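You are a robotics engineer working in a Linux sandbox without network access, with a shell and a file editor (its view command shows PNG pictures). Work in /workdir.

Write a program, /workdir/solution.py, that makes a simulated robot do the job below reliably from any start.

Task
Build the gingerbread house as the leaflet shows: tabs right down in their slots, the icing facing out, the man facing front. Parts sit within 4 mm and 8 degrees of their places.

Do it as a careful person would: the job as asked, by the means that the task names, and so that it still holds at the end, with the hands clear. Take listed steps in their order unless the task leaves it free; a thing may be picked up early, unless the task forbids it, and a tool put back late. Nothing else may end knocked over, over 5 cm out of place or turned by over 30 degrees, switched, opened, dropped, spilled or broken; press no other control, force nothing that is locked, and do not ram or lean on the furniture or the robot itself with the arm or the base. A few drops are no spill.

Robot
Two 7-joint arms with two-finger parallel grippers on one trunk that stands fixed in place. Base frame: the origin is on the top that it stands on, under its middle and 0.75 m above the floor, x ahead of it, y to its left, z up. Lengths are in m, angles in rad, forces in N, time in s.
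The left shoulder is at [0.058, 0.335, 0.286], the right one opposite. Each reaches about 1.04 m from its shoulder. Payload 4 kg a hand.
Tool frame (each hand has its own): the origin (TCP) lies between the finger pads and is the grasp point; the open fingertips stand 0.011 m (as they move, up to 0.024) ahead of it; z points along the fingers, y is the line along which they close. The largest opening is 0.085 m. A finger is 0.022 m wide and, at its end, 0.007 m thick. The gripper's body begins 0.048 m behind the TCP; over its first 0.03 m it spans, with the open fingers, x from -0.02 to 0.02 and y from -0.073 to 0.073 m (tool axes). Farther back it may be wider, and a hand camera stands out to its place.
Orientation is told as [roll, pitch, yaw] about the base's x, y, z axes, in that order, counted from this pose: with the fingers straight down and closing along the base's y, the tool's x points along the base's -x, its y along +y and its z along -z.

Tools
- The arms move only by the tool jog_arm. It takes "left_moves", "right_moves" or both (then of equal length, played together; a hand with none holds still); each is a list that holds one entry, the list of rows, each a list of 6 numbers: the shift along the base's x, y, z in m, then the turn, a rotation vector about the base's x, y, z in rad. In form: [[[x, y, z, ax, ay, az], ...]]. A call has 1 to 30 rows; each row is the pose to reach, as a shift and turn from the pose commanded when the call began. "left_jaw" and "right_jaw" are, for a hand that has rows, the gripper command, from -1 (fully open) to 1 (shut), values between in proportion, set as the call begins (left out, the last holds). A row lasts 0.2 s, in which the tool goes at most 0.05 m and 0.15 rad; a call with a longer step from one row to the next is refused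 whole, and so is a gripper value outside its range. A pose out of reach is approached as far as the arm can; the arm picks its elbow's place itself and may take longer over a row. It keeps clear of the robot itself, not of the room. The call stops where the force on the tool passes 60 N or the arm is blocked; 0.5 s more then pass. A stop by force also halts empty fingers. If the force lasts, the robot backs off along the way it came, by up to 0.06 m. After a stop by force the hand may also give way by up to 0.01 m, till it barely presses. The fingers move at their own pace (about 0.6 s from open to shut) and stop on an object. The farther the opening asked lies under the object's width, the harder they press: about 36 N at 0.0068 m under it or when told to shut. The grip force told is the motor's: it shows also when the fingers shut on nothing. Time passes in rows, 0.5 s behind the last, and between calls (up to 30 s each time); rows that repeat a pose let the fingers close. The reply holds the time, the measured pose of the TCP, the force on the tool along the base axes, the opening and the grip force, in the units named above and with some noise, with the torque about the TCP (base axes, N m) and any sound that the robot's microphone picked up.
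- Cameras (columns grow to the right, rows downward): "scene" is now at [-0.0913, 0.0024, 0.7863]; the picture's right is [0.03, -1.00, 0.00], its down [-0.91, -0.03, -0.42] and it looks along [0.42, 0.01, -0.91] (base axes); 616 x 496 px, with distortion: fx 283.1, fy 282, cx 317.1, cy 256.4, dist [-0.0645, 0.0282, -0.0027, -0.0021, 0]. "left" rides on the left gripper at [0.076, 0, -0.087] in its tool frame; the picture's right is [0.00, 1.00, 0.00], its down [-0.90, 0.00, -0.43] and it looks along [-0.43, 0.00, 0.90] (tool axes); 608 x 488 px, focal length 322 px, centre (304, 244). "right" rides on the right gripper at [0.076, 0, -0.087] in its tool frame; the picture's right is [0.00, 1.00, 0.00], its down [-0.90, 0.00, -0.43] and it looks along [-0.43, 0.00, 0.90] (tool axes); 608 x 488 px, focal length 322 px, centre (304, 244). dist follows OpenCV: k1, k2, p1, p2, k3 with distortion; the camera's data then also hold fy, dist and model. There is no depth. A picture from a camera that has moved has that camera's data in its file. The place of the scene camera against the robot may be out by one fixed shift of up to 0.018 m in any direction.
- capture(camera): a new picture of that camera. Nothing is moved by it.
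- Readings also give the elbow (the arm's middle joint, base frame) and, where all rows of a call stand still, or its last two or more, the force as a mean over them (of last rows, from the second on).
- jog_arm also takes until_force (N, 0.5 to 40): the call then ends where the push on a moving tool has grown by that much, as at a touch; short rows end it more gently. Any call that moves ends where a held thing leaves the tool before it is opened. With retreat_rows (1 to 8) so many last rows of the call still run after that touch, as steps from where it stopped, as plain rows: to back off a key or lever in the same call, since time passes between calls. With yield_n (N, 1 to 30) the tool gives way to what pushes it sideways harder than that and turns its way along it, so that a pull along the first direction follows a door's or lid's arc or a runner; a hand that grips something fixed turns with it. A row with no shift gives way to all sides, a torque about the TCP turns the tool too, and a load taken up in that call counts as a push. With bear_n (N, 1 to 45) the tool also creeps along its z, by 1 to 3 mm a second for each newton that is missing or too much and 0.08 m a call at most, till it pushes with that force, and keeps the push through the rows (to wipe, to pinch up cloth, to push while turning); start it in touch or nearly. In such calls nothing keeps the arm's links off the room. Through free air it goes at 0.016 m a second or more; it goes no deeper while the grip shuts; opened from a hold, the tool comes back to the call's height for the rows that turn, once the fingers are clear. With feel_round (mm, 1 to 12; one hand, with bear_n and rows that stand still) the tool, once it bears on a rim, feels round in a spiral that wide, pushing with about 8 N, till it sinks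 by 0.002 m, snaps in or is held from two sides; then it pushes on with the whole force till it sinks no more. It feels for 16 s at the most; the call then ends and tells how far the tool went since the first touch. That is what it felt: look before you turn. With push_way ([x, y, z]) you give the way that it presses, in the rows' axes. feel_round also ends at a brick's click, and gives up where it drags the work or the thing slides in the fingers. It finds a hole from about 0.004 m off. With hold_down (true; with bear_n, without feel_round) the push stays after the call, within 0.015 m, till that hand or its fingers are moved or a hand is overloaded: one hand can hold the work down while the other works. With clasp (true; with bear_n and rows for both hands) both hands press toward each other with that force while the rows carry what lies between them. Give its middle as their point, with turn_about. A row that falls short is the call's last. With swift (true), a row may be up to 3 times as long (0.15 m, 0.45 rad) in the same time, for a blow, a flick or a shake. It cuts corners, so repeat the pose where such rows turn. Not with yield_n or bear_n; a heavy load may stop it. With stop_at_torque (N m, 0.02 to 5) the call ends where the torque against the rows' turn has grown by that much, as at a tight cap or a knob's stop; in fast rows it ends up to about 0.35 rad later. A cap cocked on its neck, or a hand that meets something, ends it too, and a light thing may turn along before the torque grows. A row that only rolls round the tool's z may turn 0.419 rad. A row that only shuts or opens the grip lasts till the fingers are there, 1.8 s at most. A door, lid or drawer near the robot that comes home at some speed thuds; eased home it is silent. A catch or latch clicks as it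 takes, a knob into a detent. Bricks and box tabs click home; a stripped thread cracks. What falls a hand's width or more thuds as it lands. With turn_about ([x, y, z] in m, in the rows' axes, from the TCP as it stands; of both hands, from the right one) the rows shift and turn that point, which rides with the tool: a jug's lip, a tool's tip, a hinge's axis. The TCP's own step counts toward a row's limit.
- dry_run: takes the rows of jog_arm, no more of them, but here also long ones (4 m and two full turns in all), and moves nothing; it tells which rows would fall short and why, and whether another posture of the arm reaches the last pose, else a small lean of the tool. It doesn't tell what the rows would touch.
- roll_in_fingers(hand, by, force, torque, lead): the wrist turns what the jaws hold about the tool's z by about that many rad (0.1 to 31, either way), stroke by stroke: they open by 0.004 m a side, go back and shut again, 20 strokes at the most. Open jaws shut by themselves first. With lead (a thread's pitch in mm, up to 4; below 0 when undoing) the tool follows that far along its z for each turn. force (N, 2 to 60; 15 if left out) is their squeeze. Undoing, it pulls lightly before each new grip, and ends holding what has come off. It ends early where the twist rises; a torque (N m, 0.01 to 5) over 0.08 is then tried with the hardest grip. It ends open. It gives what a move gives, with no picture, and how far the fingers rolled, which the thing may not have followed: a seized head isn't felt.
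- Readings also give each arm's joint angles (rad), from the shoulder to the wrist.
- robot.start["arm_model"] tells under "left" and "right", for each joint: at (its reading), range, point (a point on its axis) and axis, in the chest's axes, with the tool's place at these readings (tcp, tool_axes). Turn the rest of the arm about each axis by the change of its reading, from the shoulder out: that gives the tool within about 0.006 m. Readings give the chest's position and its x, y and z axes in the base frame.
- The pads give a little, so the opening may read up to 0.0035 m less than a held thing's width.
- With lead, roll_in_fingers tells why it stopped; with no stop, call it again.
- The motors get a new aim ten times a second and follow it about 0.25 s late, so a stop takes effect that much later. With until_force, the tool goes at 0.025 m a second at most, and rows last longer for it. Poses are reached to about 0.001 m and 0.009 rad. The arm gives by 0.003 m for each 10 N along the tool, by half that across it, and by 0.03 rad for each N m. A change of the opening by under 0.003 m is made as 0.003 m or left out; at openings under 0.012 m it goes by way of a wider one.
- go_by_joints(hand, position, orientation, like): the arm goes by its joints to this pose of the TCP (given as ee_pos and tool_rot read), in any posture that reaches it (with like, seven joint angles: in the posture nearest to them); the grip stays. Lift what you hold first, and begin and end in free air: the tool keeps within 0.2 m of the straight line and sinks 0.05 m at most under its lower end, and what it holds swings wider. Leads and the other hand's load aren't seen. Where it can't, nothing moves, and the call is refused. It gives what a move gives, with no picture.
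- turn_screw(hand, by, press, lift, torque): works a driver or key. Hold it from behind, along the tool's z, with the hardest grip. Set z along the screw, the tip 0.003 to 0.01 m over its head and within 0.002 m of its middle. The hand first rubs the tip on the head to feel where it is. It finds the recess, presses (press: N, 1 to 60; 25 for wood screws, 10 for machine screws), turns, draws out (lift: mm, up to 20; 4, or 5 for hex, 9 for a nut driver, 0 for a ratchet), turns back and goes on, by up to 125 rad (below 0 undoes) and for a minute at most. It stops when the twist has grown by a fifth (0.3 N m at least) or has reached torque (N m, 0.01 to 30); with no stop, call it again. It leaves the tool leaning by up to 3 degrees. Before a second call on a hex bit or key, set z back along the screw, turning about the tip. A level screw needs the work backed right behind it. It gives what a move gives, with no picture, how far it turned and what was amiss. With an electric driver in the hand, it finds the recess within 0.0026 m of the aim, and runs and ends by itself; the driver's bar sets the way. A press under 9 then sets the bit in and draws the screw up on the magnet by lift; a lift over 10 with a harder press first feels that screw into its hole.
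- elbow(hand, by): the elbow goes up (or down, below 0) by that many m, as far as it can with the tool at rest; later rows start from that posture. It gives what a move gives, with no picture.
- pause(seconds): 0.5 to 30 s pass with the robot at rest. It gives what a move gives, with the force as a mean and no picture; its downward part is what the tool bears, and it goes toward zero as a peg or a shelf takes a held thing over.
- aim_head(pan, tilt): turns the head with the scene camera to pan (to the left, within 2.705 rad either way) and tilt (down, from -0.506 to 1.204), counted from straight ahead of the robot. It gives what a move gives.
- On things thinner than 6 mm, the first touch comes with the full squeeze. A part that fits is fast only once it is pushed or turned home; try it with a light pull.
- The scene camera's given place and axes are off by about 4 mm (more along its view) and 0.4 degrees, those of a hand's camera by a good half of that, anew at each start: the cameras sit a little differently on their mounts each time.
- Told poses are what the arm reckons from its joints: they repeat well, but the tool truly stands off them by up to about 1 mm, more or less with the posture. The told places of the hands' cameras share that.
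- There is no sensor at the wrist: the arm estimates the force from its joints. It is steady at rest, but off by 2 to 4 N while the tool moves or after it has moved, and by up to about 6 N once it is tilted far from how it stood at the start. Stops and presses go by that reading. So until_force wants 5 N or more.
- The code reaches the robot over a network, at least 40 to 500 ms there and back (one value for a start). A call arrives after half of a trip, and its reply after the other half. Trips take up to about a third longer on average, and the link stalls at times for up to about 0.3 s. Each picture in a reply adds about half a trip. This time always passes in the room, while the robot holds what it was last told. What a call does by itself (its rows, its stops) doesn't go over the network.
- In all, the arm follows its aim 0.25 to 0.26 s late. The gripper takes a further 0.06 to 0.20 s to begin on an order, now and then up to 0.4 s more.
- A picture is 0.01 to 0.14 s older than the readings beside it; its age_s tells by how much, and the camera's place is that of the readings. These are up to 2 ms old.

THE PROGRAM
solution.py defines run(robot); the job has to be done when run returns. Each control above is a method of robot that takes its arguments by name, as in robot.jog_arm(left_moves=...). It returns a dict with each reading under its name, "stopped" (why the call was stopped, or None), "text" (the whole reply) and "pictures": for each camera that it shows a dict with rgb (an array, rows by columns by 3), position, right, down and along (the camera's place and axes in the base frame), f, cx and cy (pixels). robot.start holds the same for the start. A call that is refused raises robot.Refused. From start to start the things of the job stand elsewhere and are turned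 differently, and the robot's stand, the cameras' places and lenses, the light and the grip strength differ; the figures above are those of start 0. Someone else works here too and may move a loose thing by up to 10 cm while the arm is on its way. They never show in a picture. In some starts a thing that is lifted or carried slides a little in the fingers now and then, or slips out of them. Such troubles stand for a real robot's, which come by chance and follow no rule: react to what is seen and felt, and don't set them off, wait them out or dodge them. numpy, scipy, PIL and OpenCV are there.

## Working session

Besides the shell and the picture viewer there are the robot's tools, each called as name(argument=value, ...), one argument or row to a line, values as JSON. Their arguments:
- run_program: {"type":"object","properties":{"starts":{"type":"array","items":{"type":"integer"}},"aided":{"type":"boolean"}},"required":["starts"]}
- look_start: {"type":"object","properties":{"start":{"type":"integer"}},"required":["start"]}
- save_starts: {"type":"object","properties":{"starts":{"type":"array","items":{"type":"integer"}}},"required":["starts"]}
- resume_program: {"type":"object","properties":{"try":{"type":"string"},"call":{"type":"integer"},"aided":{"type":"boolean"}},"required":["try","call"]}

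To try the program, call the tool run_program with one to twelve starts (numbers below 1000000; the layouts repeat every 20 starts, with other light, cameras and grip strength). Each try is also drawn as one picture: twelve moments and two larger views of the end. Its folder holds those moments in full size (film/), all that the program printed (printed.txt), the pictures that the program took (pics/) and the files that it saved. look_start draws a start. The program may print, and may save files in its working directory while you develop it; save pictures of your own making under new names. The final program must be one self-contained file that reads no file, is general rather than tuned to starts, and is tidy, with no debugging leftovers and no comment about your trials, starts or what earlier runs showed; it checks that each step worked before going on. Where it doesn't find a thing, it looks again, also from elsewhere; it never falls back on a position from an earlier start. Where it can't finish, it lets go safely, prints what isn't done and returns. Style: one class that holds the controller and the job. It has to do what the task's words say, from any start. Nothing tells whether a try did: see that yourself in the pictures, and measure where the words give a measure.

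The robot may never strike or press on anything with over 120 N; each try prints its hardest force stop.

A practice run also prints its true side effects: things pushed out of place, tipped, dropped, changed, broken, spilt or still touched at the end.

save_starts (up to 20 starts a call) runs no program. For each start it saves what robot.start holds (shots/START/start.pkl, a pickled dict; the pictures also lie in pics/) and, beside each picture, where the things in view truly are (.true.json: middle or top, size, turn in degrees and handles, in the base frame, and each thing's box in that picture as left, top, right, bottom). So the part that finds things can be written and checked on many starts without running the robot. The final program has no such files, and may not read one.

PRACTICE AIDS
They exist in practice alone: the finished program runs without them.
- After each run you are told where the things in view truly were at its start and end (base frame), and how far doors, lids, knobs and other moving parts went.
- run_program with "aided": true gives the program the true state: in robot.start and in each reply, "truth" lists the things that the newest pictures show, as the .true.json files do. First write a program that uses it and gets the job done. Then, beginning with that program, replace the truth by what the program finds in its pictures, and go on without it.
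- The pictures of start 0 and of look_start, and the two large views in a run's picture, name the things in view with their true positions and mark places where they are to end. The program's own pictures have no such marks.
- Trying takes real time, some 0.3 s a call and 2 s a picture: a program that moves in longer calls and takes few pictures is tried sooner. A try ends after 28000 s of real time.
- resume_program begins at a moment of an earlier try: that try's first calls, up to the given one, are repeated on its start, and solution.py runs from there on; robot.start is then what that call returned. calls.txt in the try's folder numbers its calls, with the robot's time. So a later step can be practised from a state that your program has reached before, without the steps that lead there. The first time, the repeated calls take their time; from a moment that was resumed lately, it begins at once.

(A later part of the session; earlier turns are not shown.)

```bash
cd /workdir && ls && wc -l src/*.py && cat src/a_vision.py
```

```text
build.py
dev
m0.png
m1.png
m2.png
pics
runs
shots
solution.py
src
start0
tab.py
  526 src/a_vision.py
  819 src/b_job.py
  103 src/z_debug.py
 1448 total
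"""Builds the gingerbread house: the left arm sets the parts, the right hand's camera watches.

Every part is known by its outline and its icing. It is found by matching that drawing against
colour maps of the pictures, and then measured by fitting the drawing's edges to them.
"""
from itertools import product
from types import SimpleNamespace as Record

import cv2
import numpy as np
from scipy.spatial import cKDTree
from scipy.spatial.transform import Rotation

MM = 1e-3
DEG = np.pi / 180
X, Y, Z = np.eye(3)
GINGER, PALE, GREEN, YELLOW, RED = range(5)


# ---------------------------------------------------------------- poses (4 x 4 matrices)

def pose(shift=(0, 0, 0), turn=(0, 0, 0)):
    out = np.eye(4)
    out[:3, :3] = Rotation.from_rotvec(turn).as_matrix()
    out[:3, 3] = shift
    return out


def turned(axis, degrees):
    return pose(turn=axis * degrees * DEG)


def about(point, turn):
    return pose(point) @ turn @ pose(-point)


def inverse(frame):
    return np.linalg.inv(frame)


def apply(frame, points):
    return np.asarray(points) @ frame[:3, :3].T + frame[:3, 3]


def rotvec(frame):
    return Rotation.from_matrix(frame[:3, :3]).as_rotvec()


def unit(vectors):
    return vectors / np.maximum(np.linalg.norm(vectors, axis=-1, keepdims=True), 1e-12)


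def lattice(shifts, turns):
    """All poses made of one of the shifts and one of the turns."""
    out = np.tile(np.array(turns), (len(shifts), 1, 1, 1))
    out[:, :, :3, 3] += np.asarray(shifts)[:, None]
    return out.reshape(-1, 4, 4)


def grid(*axes):
    return np.stack(np.meshgrid(*axes, indexing="ij"), -1).reshape(-1, len(axes))


def span(reach, step):
    return np.arange(-round(reach / step), round(reach / step) + 1) * step


# ---------------------------------------------------------------- drawings of the parts
# A part's frame: x to the right and z up as seen from its iced side, which faces -y.
# The origin is the middle of its lower end. Drawings are in mm.

def arc(x, z, radius, first=0, last=360, pieces=16):
    angles = np.linspace(first, last, pieces + 1) * DEG
    return [(x + radius * np.cos(a), z + radius * np.sin(a)) for a in angles]


def oblong(x, z, width, height):
    corners = [(-1, -1), (1, -1), (1, 1), (-1, 1), (-1, -1)]
    return [(x + a * width / 2, z + b * height / 2) for a, b in corners]


def mirrored(half):
    return list(half) + [(-x, z) for x, z in reversed(half) if x] + [half[0]]


def trace(line, y, step):
    """Points along a line of the drawing, clear of its corners, with tangents and normals."""
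    points, tangents = [], []
    line = np.array([(x, y, z) for x, z in line], float)
    for a, b in zip(line, line[1:]):
        length = np.linalg.norm(b - a)
        inner = max(length - 2, 0)
        count = int(inner / step) + 1
        places = (length - inner) / 2 + inner * (np.arange(count) + 0.5) / count
        points.append(a + np.outer(places / length, b - a))
        tangents.append(np.tile((b - a) / length, (count, 1)))
    tangents = np.vstack(tangents)
    return np.vstack(points) * MM, tangents, np.cross(tangents, -Y)


def table(*columns):
    count = len(columns[0])
    return np.hstack([np.broadcast_to(c, (count, 3 if np.ndim(c) else 1)) for c in columns])


def mark(points, tangents, face, ink, radius=0.0):
    """Edge rows: point, tangent (ink to its left), shown face, hidden face, slant, radius, ink."""
    return table(points, tangents, face, -face, 0.25 if face.any() else -1, radius * MM, ink)


def rim(points, tangents, one, other, ink):
    """Edge rows of a ridge between two faces; it is an outline where just one of them shows."""
    side = np.sign((np.cross(tangents, one) * other).sum(-1, keepdims=True))
    return np.vstack([table(points, tangents * side, one, other, 0, 0, ink),
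                      table(points, -tangents * side, other, one, 0, 0, ink)])


def distance_map(outline):
    """Signed distance to an outline, on a half millimetre grid that starts at the given corner."""
    corner = np.min(outline, 0) - 40
    size = ((np.max(outline, 0) + 40 - corner) * 2).astype(int)
    inside = np.zeros(size[::-1], np.uint8)
    cv2.fillPoly(inside, [np.round((outline - corner) * 32).astype(np.int32)], 1, shift=4)
    distance = cv2.distanceTransform(1 - inside, cv2.DIST_L2, 5)
    distance -= cv2.distanceTransform(inside, cv2.DIST_L2, 5)
    return corner * MM, distance * MM / 2


def plate(outline, icing=(), sweets=(), slots=(), thickness=8.0, ink=GINGER, piping=PALE,
          step=2.0, inset=2.0):
    """A flat part. Its probes are rows of: a point on an ink, one beside it, the face, the ink."""
    half, outline = thickness / 2, np.array(outline, float)
    edges, probes = [], []
    for side in (-1, 1):
        points, tangents, normals = trace(outline, side * half, step)
        edges.append(rim(points, tangents, side * Y, normals, ink))
    sides = np.cross(unit(np.insert(np.diff(outline, axis=0), 1, 0, axis=1)), -Y)
    for (x, z), before, after in zip(outline, np.roll(sides, 1, 0), sides):
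        if np.cross(before, after)[1] < -0.3:
            edges.append(rim(np.array([(x, y, z) for y in (-2, 0, 2)]) * MM, Y, before, after, ink))
    points, _, normals = trace(outline, 0, 3 * step)
    probes.append(table(points - inset * MM * normals, points + (4 + inset) * MM * normals, 0 * Y, ink))
    for line in icing:
        points, tangents, _ = trace(line, -half - 0.3, 1.5 * step)
        edges += [mark(points, side * tangents, -Y, piping, 1.4) for side in (-1, 1)]
        points, _, normals = trace(line, -half - 0.5, 4 * step)
        probes += [table(points, points + side * 5 * MM * normals, -Y, piping) for side in (-1, 1)]
    for x, z, radius, proud, colour in sweets:
        points, tangents, normals = trace(arc(x, z, radius, pieces=12), -half - proud / 2, step)
        edges.append(mark(points, tangents, -Y, colour))
        points, normals = points[::2], normals[::2] * MM
        probes.append(table(points - 0.7 * radius * normals, points + 4 * normals, -Y, colour))
    for line in slots:
        edges.append(mark(*trace(line[::-1], -half, step / 2)[:2], -Y, ink))
    corner, distance = distance_map(outline)
    low, high = (np.insert(f(outline, 0), 1, y) * MM for f, y in ((np.min, -half), (np.max, half)))
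    return Record(edges=np.vstack(edges), probes=np.vstack(probes), ink=ink, outline=outline * MM,
                  corner=corner, distance=distance, low=low, high=high, middle=(low + high) / 2)


def iced_on_both_faces(shape):
    half_turn = (-1, -1, 1)
    edges, probes = (rows[rows[:, -1] != shape.ink] for rows in (shape.edges, shape.probes))
    shape.edges = np.vstack([shape.edges, edges * (half_turn * 4 + (1, 1, 1))])
    shape.probes = np.vstack([shape.probes, probes * (half_turn * 3 + (1,))])
    return shape


def lollipop():
    shape = plate(arc(0, 59.8, 14, pieces=20), thickness=10, ink=YELLOW)
    around = np.array([(x, 0, z) for x, z in arc(0, 0, 1, pieces=60)])
    band = [rim(((a + b) * 7 + grid((0,), span(3.5, 0.7), (59.8,))) * MM, Y, a, b, YELLOW)
            for a, b in zip(around, around[1:])]
    points, tangents, normals = trace([(0, 1), (0, 45)], 0, 3.0)
    rod = [mark(points, side * tangents, 0 * Y, PALE, 2.3) for side in (-1, 1)]
    beside = [table(points, points + side * 6 * MM * normals, 0 * Y, PALE)[::3] for side in (-1, 1)]
    shape.edges = np.vstack([shape.edges[shape.edges[:, 4] == 0]] + band + rod)
    shape.probes = np.vstack([shape.probes] + beside)
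    shape.low[2] = 0
    return shape


def candy_stick():
    shape = plate(oblong(0, 8, 140, 16), thickness=16, ink=RED)
    points, tangents, _ = trace([(-70, 8), (70, 8)], 0, 1.0)
    edges = [mark(points[::step], side * tangents[::step], 0 * Y, ink, 8)
             for side in (-1, 1) for ink, step in ((RED, 2), (PALE, 6))]
    around = np.array([(0, y, z) for y, z in arc(0, 0, 1, pieces=48)[1:]])
    for side in (-1, 1):
        stripes_end, cap = ((around * 8 + (side * x, 0, 8)) * MM for x in (68.5, 70))
        edges.append(table(stripes_end, side * np.cross(around, X), around, 0 * Y, 0.3, 0, RED))
        edges.append(rim(cap, np.cross(around, X), around, side * X, PALE))
    core = grid(np.linspace(-68, 68, 35), (-3, 3), (11,))
    ends = grid((-69, -66, -63, -60, 60, 63, 66, 69), (-4, 0, 4), (11,))
    probes = [table(core * MM, core * (1, 5, 1) * MM, 0 * Y, RED),
              table(ends * MM, (ends + np.sign(ends) * (13, 0, 0)) * MM, 0 * Y, RED)]
    shape.edges, shape.probes = np.vstack(edges), np.vstack(probes)
    return shape


def kit():
    gable = mirrored([(29.6, 0), (29.6, 9.6), (54.5, 9.6), (54.5, 39.5), (73.3, 55), (68.5, 60.5),
                      (61.7, 54.7), (13, 112.7), (13, 126.5), (8.7, 126.5), (8.7, 115)])
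    trim = [(48, 13), (48, 61.5), (0, 110), (-48, 61.5), (-48, 13)]
    doorway = [(16, 12)] + arc(0, 39, 16, 0, 180, 8) + [(-16, 12)]
    scallops = [arc(x, z, 12, 180, 360, 5)[:5 if x == 60 else 6]
                for x in range(-60, 61, 24) for z in (23, 45, 67)]
    tiles = [(-60, 67, GREEN), (-12, 67, RED), (36, 67, YELLOW),
             (-36, 45, YELLOW), (12, 45, GREEN), (60, 45, RED),
             (-60, 23, RED), (-12, 23, YELLOW), (36, 23, GREEN)]
    fir = mirrored([(8.7, 0), (8.7, 9.6), (11.3, 9.6), (11.3, 17.5), (25.3, 17.5), (13, 39.5),
                    (19.5, 39.5), (7.5, 59.5), (12.5, 59.5), (0, 83)])
    garland = [(-19, 20), (19, 20), (-10, 32), (12, 41), (-6, 51.5), (5.5, 62), (0, 72)]
    slots = [oblong(0, v, 60.8, 8.8) for v in (-28, 72)]
    slots += [oblong(u, 22, 8.8, 50.8) for u in (-51, 51)]
    slots += [oblong(u, v, 18.8, 8.8) for u, v in ((-92, -68), (92, -68), (-36, -78))]
    slots += [arc(u, 30, 2.7, pieces=8) for u in (-103, 103)]
    border = [[(-105, v), (105, v)] for v in (-95, 95)] + [[(u, -80), (u, 80)] for u in (-120, 120)]
    return {
        "ground": plate(mirrored([(115, -100), (125, -90), (125, 90), (115, 100)]), border,
                        [(u, v, 7, 2, PALE) for u, v in ((12, -46), (16, -63), (12, -80))],
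                        slots, thickness=12, step=4.0, inset=13),
        "door gable": plate(gable, [trim, doorway], [(0, 78.5, 7.3, 3, RED)]),
        "window gable": plate(gable, [trim, arc(0, 53.5, 18.7), [(-17, 53.5), (17, 53.5)],
                                      [(0, 36.5), (0, 70.5)]]),
        "roof": plate(oblong(0, 37.3, 149.4, 74.2), scallops,
                      [(x, z, 5.3, 3, colour) for x, z, colour in tiles], thickness=7, step=3.0),
        "wall": plate(mirrored([(24.6, 0), (24.6, 9.6), (44.8, 9.6), (44.8, 61.2)]),
                      [oblong(0, 34.3, 30, 26), [(-14, 34.3), (14, 34.3)], [(0, 22), (0, 46)]],
                      [(x, 34.3, 5.2, 3, GREEN) for x in (-31, 31)]),
        "fir": iced_on_both_faces(plate(fir, [garland], piping=GREEN, step=1.5)),
        "man": plate(mirrored([(8.7, 0), (8.7, 9.6), (17, 9.6), (17, 17), (10.7, 33),
                               (10.7, 40), (21.5, 40), (21.5, 49)] + arc(0, 63.5, 11.3, -60, 75, 5)),
                     [arc(0, 63.5, 6, 210, 330, 3)],
                     [(0, z, 2.8, 2, RED) for z in (33, 43)], step=1.5),
        "lollipop": lollipop(),
        "candy stick": candy_stick(),
    }


def skeleton(shape):
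    """Points spread over the middle plane of a part's bounding box."""
    low, high = shape.low, shape.high
    return grid(np.linspace(low[0], high[0], 7), (0,), np.linspace(low[2], high[2], 5))


def distance_to(shape, points):
    """How far points, given in a part's frame, lie outside it (below 0: inside)."""
    cell = ((points[..., ::2] - shape.corner) * 2 / MM).round().astype(int)
    rows, columns = shape.distance.shape
    flat = shape.distance[cell[..., 1].clip(0, rows - 1), cell[..., 0].clip(0, columns - 1)]
    deep = np.abs(points[..., 1]) - shape.high[1]
    return np.where((flat > 0) & (deep > 0), np.hypot(flat, deep), np.maximum(flat, deep))


# ---------------------------------------------------------------- the hand

FULL_OPENING = 0.085
DOWN = np.diag([-1.0, 1.0, -1.0, 1.0])
MOUNT = pose((0.0757, 0, -0.0874)) @ turned(Y, -25.47) @ turned(Z, 90)


def fingertip(opening):
    """How far the fingertips stand ahead of the TCP."""
    return 0.0245 - 0.0135 * (opening / FULL_OPENING) ** 2


def hand_boxes(opening):
    """Points of boxes that cover a hand, in its tool frame: first the fingers', last the wrist's."""
    gap, tip = opening / 2 / MM, fingertip(opening) / MM
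    finger = [(11, gap, gap + 7, tip - 38, tip), (11, gap, gap + 14, tip - 40, tip - 5),
              (15, gap, gap + 31, tip - 54, tip - 38), (20, gap * 0.8, 55 + gap / 2, -55, tip - 54)]
    boxes = [((-x, x), (side * y0, side * y1), (z0, z1))
             for x, y0, y1, z0, z1 in finger for side in (-1, 1)]
    boxes += [((-20, 20), (-72, 72), (-85, -48)), ((-40, 40), (-43, 43), (-200, -70)),
              ((-58, -38), (-18, 18), (-125, -78)), ((40, 102), (-20, 20), (-125, -72)),
              ((40, 90), (-48, 48), (-175, -148)), ((-48, 48), (-48, 48), (-340, -200))]
    return [grid(*[np.linspace(a, b, 2 + int(abs(b - a) / 9)) for a, b in box]) * MM
            for box in boxes]


# ---------------------------------------------------------------- pictures

def ramp(values, none, full):
    return np.clip((values - none) / (full - none), 0, 1)


def ink_maps(rgb):
    """How much each pixel looks like each of the kit's colours."""
    r, g, b = cv2.GaussianBlur(rgb.astype(np.float32), (0, 0), 0.6).transpose(2, 0, 1) + 3
    green, blue = g / r, b / r
    red = ramp(green, 0.62, 0.45) * ramp(green - blue, 0.14, 0.07) * ramp(r, 50, 80)
    return np.stack([ramp(green, 0.66, 0.53) * ramp(r, 20, 35) * (1 - red),
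                     ramp(blue, 0.42, 0.65) * ramp(np.minimum(r, g), 60, 95),
                     ramp(green, 1.0, 1.35) * ramp(g, 30, 45),
                     ramp(green - blue, 0.46, 0.58) * ramp(green, 0.58, 0.68) * ramp(green, 1.2, 1.05) * ramp(r, 60, 90),
                     red])


def make_view(picture, hand=None, tools=None, openings=None, mount=np.eye(4)):
    """A picture made ready for measuring, with the hands in it masked out."""
    rgb, f = picture["rgb"], picture["f"]
    lens = np.array([[f, 0, picture["cx"] - 0.5], [0, f, picture["cy"] - 0.5], [0, 0, 1]])
    if "dist" in picture:
        true_lens = lens.copy()
        true_lens[1, 1] = picture.get("fy", f)
        rgb = cv2.undistort(rgb, true_lens, np.array(picture["dist"]), None, lens)
    if hand:
        camera = tools[hand] @ mount @ MOUNT
    else:
        camera = pose(picture["position"])
        camera[:3, :3] = np.array([picture[axis] for axis in ("right", "down", "along")]).T
    clear = np.zeros(rgb.shape[:2], np.uint8)
    clear[3:-32 if hand else -3, 3:-3] = 1
    for owner, tool in (tools or {}).items():
        for box in hand_boxes(openings[owner])[:8 if owner == hand else None]:
            points = apply(inverse(camera) @ tool, box)
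            points = points[points[:, 2] > 0.01]
            if len(points):
                hull = cv2.convexHull(project(lens, points).astype(np.int32))
                cv2.fillConvexPoly(clear, hull, 0)
    return Record(hand=hand, tool=tools[hand] if hand else None, camera=camera, lens=lens,
                  light=(rgb.astype(np.float32) / 255) ** 2.2, inks=ink_maps(rgb),
                  clear=cv2.erode(clear, np.ones((5, 5))).astype(bool))


def project(lens, points):
    return points[..., :2] / np.maximum(points[..., 2:], 1e-3) * lens[0, 0] + lens[:2, 2]


def cells(view, pixels):
    rows, columns = view.clear.shape
    pixels = (pixels + 0.5).astype(np.int32)
    return pixels[..., 1].clip(0, rows - 1), pixels[..., 0].clip(0, columns - 1)


def seen_at(view, poses, points):
    """The pixels of a part's points for each of many poses."""
    frames = (inverse(view.camera) @ poses)[:, :3].astype(np.float32)
    placed = frames @ np.c_[points, np.ones(len(points))].T.astype(np.float32)
    return cells(view, project(view.lens.astype(np.float32), placed.transpose(0, 2, 1)))


def likeness(views, shape, poses, slant=0.3):
    """For each pose, from 0 to 1: how well the part's drawing matches the pictures' colours."""
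    on, beside, faces, inks = np.split(shape.probes, [3, 6, 9], axis=1)
    inks = inks[:, 0].astype(int)
    total, count = np.zeros(len(poses)), np.zeros(len(poses))
    for view, first in product(views, range(0, len(poses), 2000)):
        some = poses[first:first + 2000]
        sight = view.camera[:3, 3] - some[:, :3] @ np.r_[shape.middle, 1]
        sight = unit(np.einsum("ni,nij->nj", sight, some[:, :3, :3]))
        inner, outer = seen_at(view, some, on), seen_at(view, some, beside)
        used = view.clear[inner] & view.clear[outer] & (np.abs(sight[:, 1:2]) >= slant)
        shown = sight @ faces.T >= 0
        contrast = view.inks[(inks, *inner)] - view.inks[(inks, *outer)]
        total[first:first + 2000] += (contrast * used * shown).sum(1)
        count[first:first + 2000] += (used * np.where(shown, 1, 0.3)).sum(1)
    return total / (count + 0.3 * len(inks))


def promising(views, shape, poses, share):
    """The poses at which the part's body would mostly lie on its own colour."""
    own = shape.probes[shape.probes[:, 9] == shape.ink, :3]
    body = own[np.linspace(0, len(own) - 1, 8).astype(int)] * 0.6 + shape.middle * 0.4
    total, count = np.zeros(len(poses)), np.zeros(len(poses))
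    for view in views:
        where = seen_at(view, poses, body)
        total += (cv2.dilate(view.inks[shape.ink], np.ones((5, 5)))[where] * view.clear[where]).sum(1)
        count += view.clear[where].sum(1)
    return poses[total > share * np.maximum(count, 6)]


def climb(views, shape, poses, size):
    """Improves each pose's likeness by ever smaller trial moves. Returns poses and scores, best first."""
    dice = np.random.default_rng(0)
    for scale in size * 0.87 ** np.arange(16):
        steps = dice.normal(size=(100, 2, 3)) * scale * [[1], [2 * DEG / MM]]
        steps *= dice.random(steps.shape) < 0.6
        tries = poses[:, None] @ ([np.eye(4)] + [about(shape.middle, pose(*step)) for step in steps])
        scores = likeness(views, shape, tries.reshape(-1, 4, 4), slant=0).reshape(len(poses), -1)
        poses, scores = tries[np.arange(len(poses)), scores.argmax(1)], scores.max(1)
    return poses[np.argsort(-scores)], np.sort(scores)[::-1]


def unexplained(view, things):
    """The view without the colours that the known things account for."""
    inks = view.inks.copy()
    for thing in things:
        covered = np.zeros(view.clear.shape, np.uint8)
        for y in np.linspace(thing.shape.low[1], thing.shape.high[1], 5):
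            points = apply(inverse(view.camera) @ thing.pose, np.insert(thing.shape.outline, 1, y, axis=1))
            cv2.fillPoly(covered, [project(view.lens, points).round().astype(np.int32)], 1)
        covered = cv2.dilate(covered, np.ones((5, 5)))
        inks[GINGER if thing.name in ("ground", "holder") else slice(None)] *= 1 - covered
    return Record(**{**vars(view), "inks": inks})


def blocked(eye, points, thing, margin):
    """Whether the sight lines from the eye to the points pass through a thing."""
    shape, into = thing.shape, inverse(thing.pose)
    points = apply(into, points)
    rays = unit(apply(into, eye) - points) + 1e-9
    ends = np.stack([shape.low - margin - points, shape.high + margin - points]) / rays
    near, far = np.maximum(ends.min(0).max(1), 2 * MM), ends.max(0).min(1)
    out = far > near
    steps = near[out, None] + (far - near)[out, None] * np.linspace(0.02, 0.98, 16)
    marched = points[out, None] + steps[..., None] * rays[out, None]
    out[out] = (distance_to(shape, marched) < margin + 0.2 * MM).any(1)
    return out


def visible_edges(view, thing, things):
    edges, eye = thing.shape.edges, view.camera[:3, 3]
    sight = unit(apply(inverse(thing.pose), eye) - edges[:, :3])
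    edges = edges[((sight * edges[:, 6:9]).sum(1) > edges[:, 12])
                  & ((sight * edges[:, 9:12]).sum(1) <= 0)]
    points = apply(thing.pose, edges[:, :3])
    keep = view.clear[cells(view, project(view.lens, apply(inverse(view.camera), points)))]
    exempt = (edges[:, 12] > 0) | (distance_to(thing.shape, edges[:, :3]) < -0.9 * MM)
    keep &= exempt | ~blocked(eye, points, thing, -0.8 * MM)
    for other in things:
        if other is not thing and other.pose is not None:
            keep &= ~blocked(eye, points, other, 1.5 * MM)
    return edges[keep]


def measure_edges(view, frame, edges, reach):
    """Looks across each edge for its colour step: offsets (pixels), weights, points, normals."""
    points = apply(frame, edges[:, :3])
    outward = unit(np.cross(points, edges[:, 3:6] @ frame[:3, :3].T))
    points = points + edges[:, 13:14] * outward
    normals = unit(outward[:, :2])
    offsets = span(reach + 2, 0.5)
    line = project(view.lens, points)[:, None] + offsets[:, None] * normals[:, None]
    aside = (normals[:, ::-1] * (1, -1))[:, None]
    left, middle, right = (cv2.remap(view.light, (line + k * aside).astype(np.float32), None,
                                     cv2.INTER_LINEAR) for k in (-1, 0, 1))
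    profile = (left + middle + right) / 3
    step = np.linalg.norm(profile[:, 2:] - profile[:, :-2], axis=-1)
    before, peak, after = step[:, 1:-5], step[:, 3:-3], step[:, 5:-1]
    askew = np.linalg.norm(left - right, axis=-1)[:, 4:-4] / 2
    level = np.linalg.norm(profile[:, 4:-4], axis=-1) + 0.02
    ink = view.inks[(edges[:, 14:].astype(int), *cells(view, line))]
    inside, outside = np.maximum(ink[:, :-8], ink[:, 2:-6]), np.minimum(ink[:, 8:], ink[:, 6:-2])
    trust = ramp((peak - 1.5 * askew) / level, 0.06, 0.3) * inside * (1 - 0.6 * outside)
    trust *= (peak >= step[:, 2:-4]) & (peak > step[:, 4:-2])
    merit = trust * np.sqrt(peak) * np.exp(-0.5 * (offsets[4:-4] / reach) ** 2)
    best = np.arange(len(edges)), merit.argmax(1)
    bend = np.minimum(before - 2 * peak + after, -1e-6)[best]
    found = offsets[4:-4][best[1]] + np.clip((before - after)[best] / (2 * bend), -1, 1)
    return found, trust[best], points, normals


def motion_rows(pulls, points, frame):
    """How edge offsets change as the points shift and turn with a frame given in camera axes."""
    pulls = pulls @ frame[:3, :3]
    return np.c_[pulls, np.cross(apply(inverse(frame), points), pulls)]


def fit(views, things, loose, anchors=(), mounts=None, wobble=(0.5 * MM, 1e-3), reach=6):
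    """Moves the loose things, and the cameras a little, till their edges lie on the pictures'.

    loose lists (thing, frame, spread): how far it may shift along and turn about that frame's axes.
    Anchors stay put and steady the cameras; all things may hide each other. With mounts, the way
    the cameras sit on the hands is corrected too. Each of the loose things and anchors gets its
    hits and match: the number of its visible edges that were found, and their share.
    """
    hands = sorted(mounts or ())
    spreads = [spread for _, _, spread in loose] + [np.repeat(wobble, 3)] * len(views)
    spreads = np.ravel(spreads + [np.repeat((3 * MM, 6e-3), 3)] * len(hands))
    state = np.zeros((len(spreads) // 6, 6))
    starts = [inverse(frame) @ thing.pose for thing, frame, _ in loose]
    seats = [inverse(view.tool) @ view.camera for view in views]
    measured = [thing for thing, _, _ in loose] + list(anchors)
    reaches = [reach, reach, reach * 0.7, reach * 0.5, 2.5, 2, 2, 2]
    for round_, width in enumerate(reaches):
        if round_ in (0, 3):
            edges = [[visible_edges(view, thing, things) for thing in measured] for view in views]
        normal, pull = np.diag(spreads ** -2.0), -state.ravel() / spreads ** 2
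        tally = np.zeros((len(measured), 2))
        for (v, view), (t, thing) in product(enumerate(views), enumerate(measured)):
            if len(edges[v][t]) == 0:
                continue
            into = inverse(view.camera)
            found, trust, points, normals = measure_edges(view, into @ thing.pose, edges[v][t], width)
            depth = points[:, 2:]
            pulls = np.c_[normals, -(normals * points[:, :2]).sum(1, keepdims=True) / depth]
            pulls *= view.lens[0, 0] / depth
            rows = np.zeros((len(found), *state.shape))
            rows[:, len(loose) + v] = -motion_rows(pulls, points, inverse(seats[v]))
            if hands:
                rows[:, len(loose) + len(views) + hands.index(view.hand)] = rows[:, len(loose) + v]
            if t < len(loose):
                rows[:, t] = motion_rows(pulls, points, into @ loose[t][1])
            rows = rows.reshape(len(found), -1)
            weight = trust / (1 + (found / (0.35 * width)) ** 2) ** 2
            normal += rows.T @ (weight[:, None] * rows)
            pull += rows.T @ (weight * found)
            tally[t] += ((trust > 0.15) & (np.abs(found) < 1)).sum(), len(found)
        state += np.linalg.solve(normal, pull).reshape(-1, 6)
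        moves = [pose(x[:3], x[3:]) for x in state]
        for (thing, frame, _), move, start in zip(loose, moves, starts):
            thing.pose = frame @ move @ start
        mended = dict(zip(hands, moves[len(loose) + len(views):]))
        for view, move, seat in zip(views, moves[len(loose):], seats):
            view.camera = view.tool @ move @ mended.get(view.hand, np.eye(4)) @ seat
    for thing, (hits, count) in zip(measured, tally):
        thing.hits, thing.match = hits, hits / max(count, 1)
    for hand in hands:
        mounts[hand] = mended[hand] @ mounts[hand]


def sweet_rows(view, shape, seat):
    """How much of each sweet's colour lies in each picture row, where a held part shows."""
    corners = grid(*zip(shape.low - 3 * MM * Y, shape.high))
    pixels = project(view.lens, apply(inverse(view.camera) @ view.tool @ seat, corners))
    strip = np.zeros(view.clear.shape, np.uint8)
    cv2.fillConvexPoly(strip, cv2.convexHull(pixels.astype(np.int32)), 1)
    return (view.inks[GREEN:] * strip).sum(2)


def row_shift(before, after):
    """By how many picture rows the sweets have moved."""
    shifts = sorted(range(-20, 21), key=abs)
    return max(shifts, key=lambda shift: (np.roll(before, shift, 1) * after).sum())
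```

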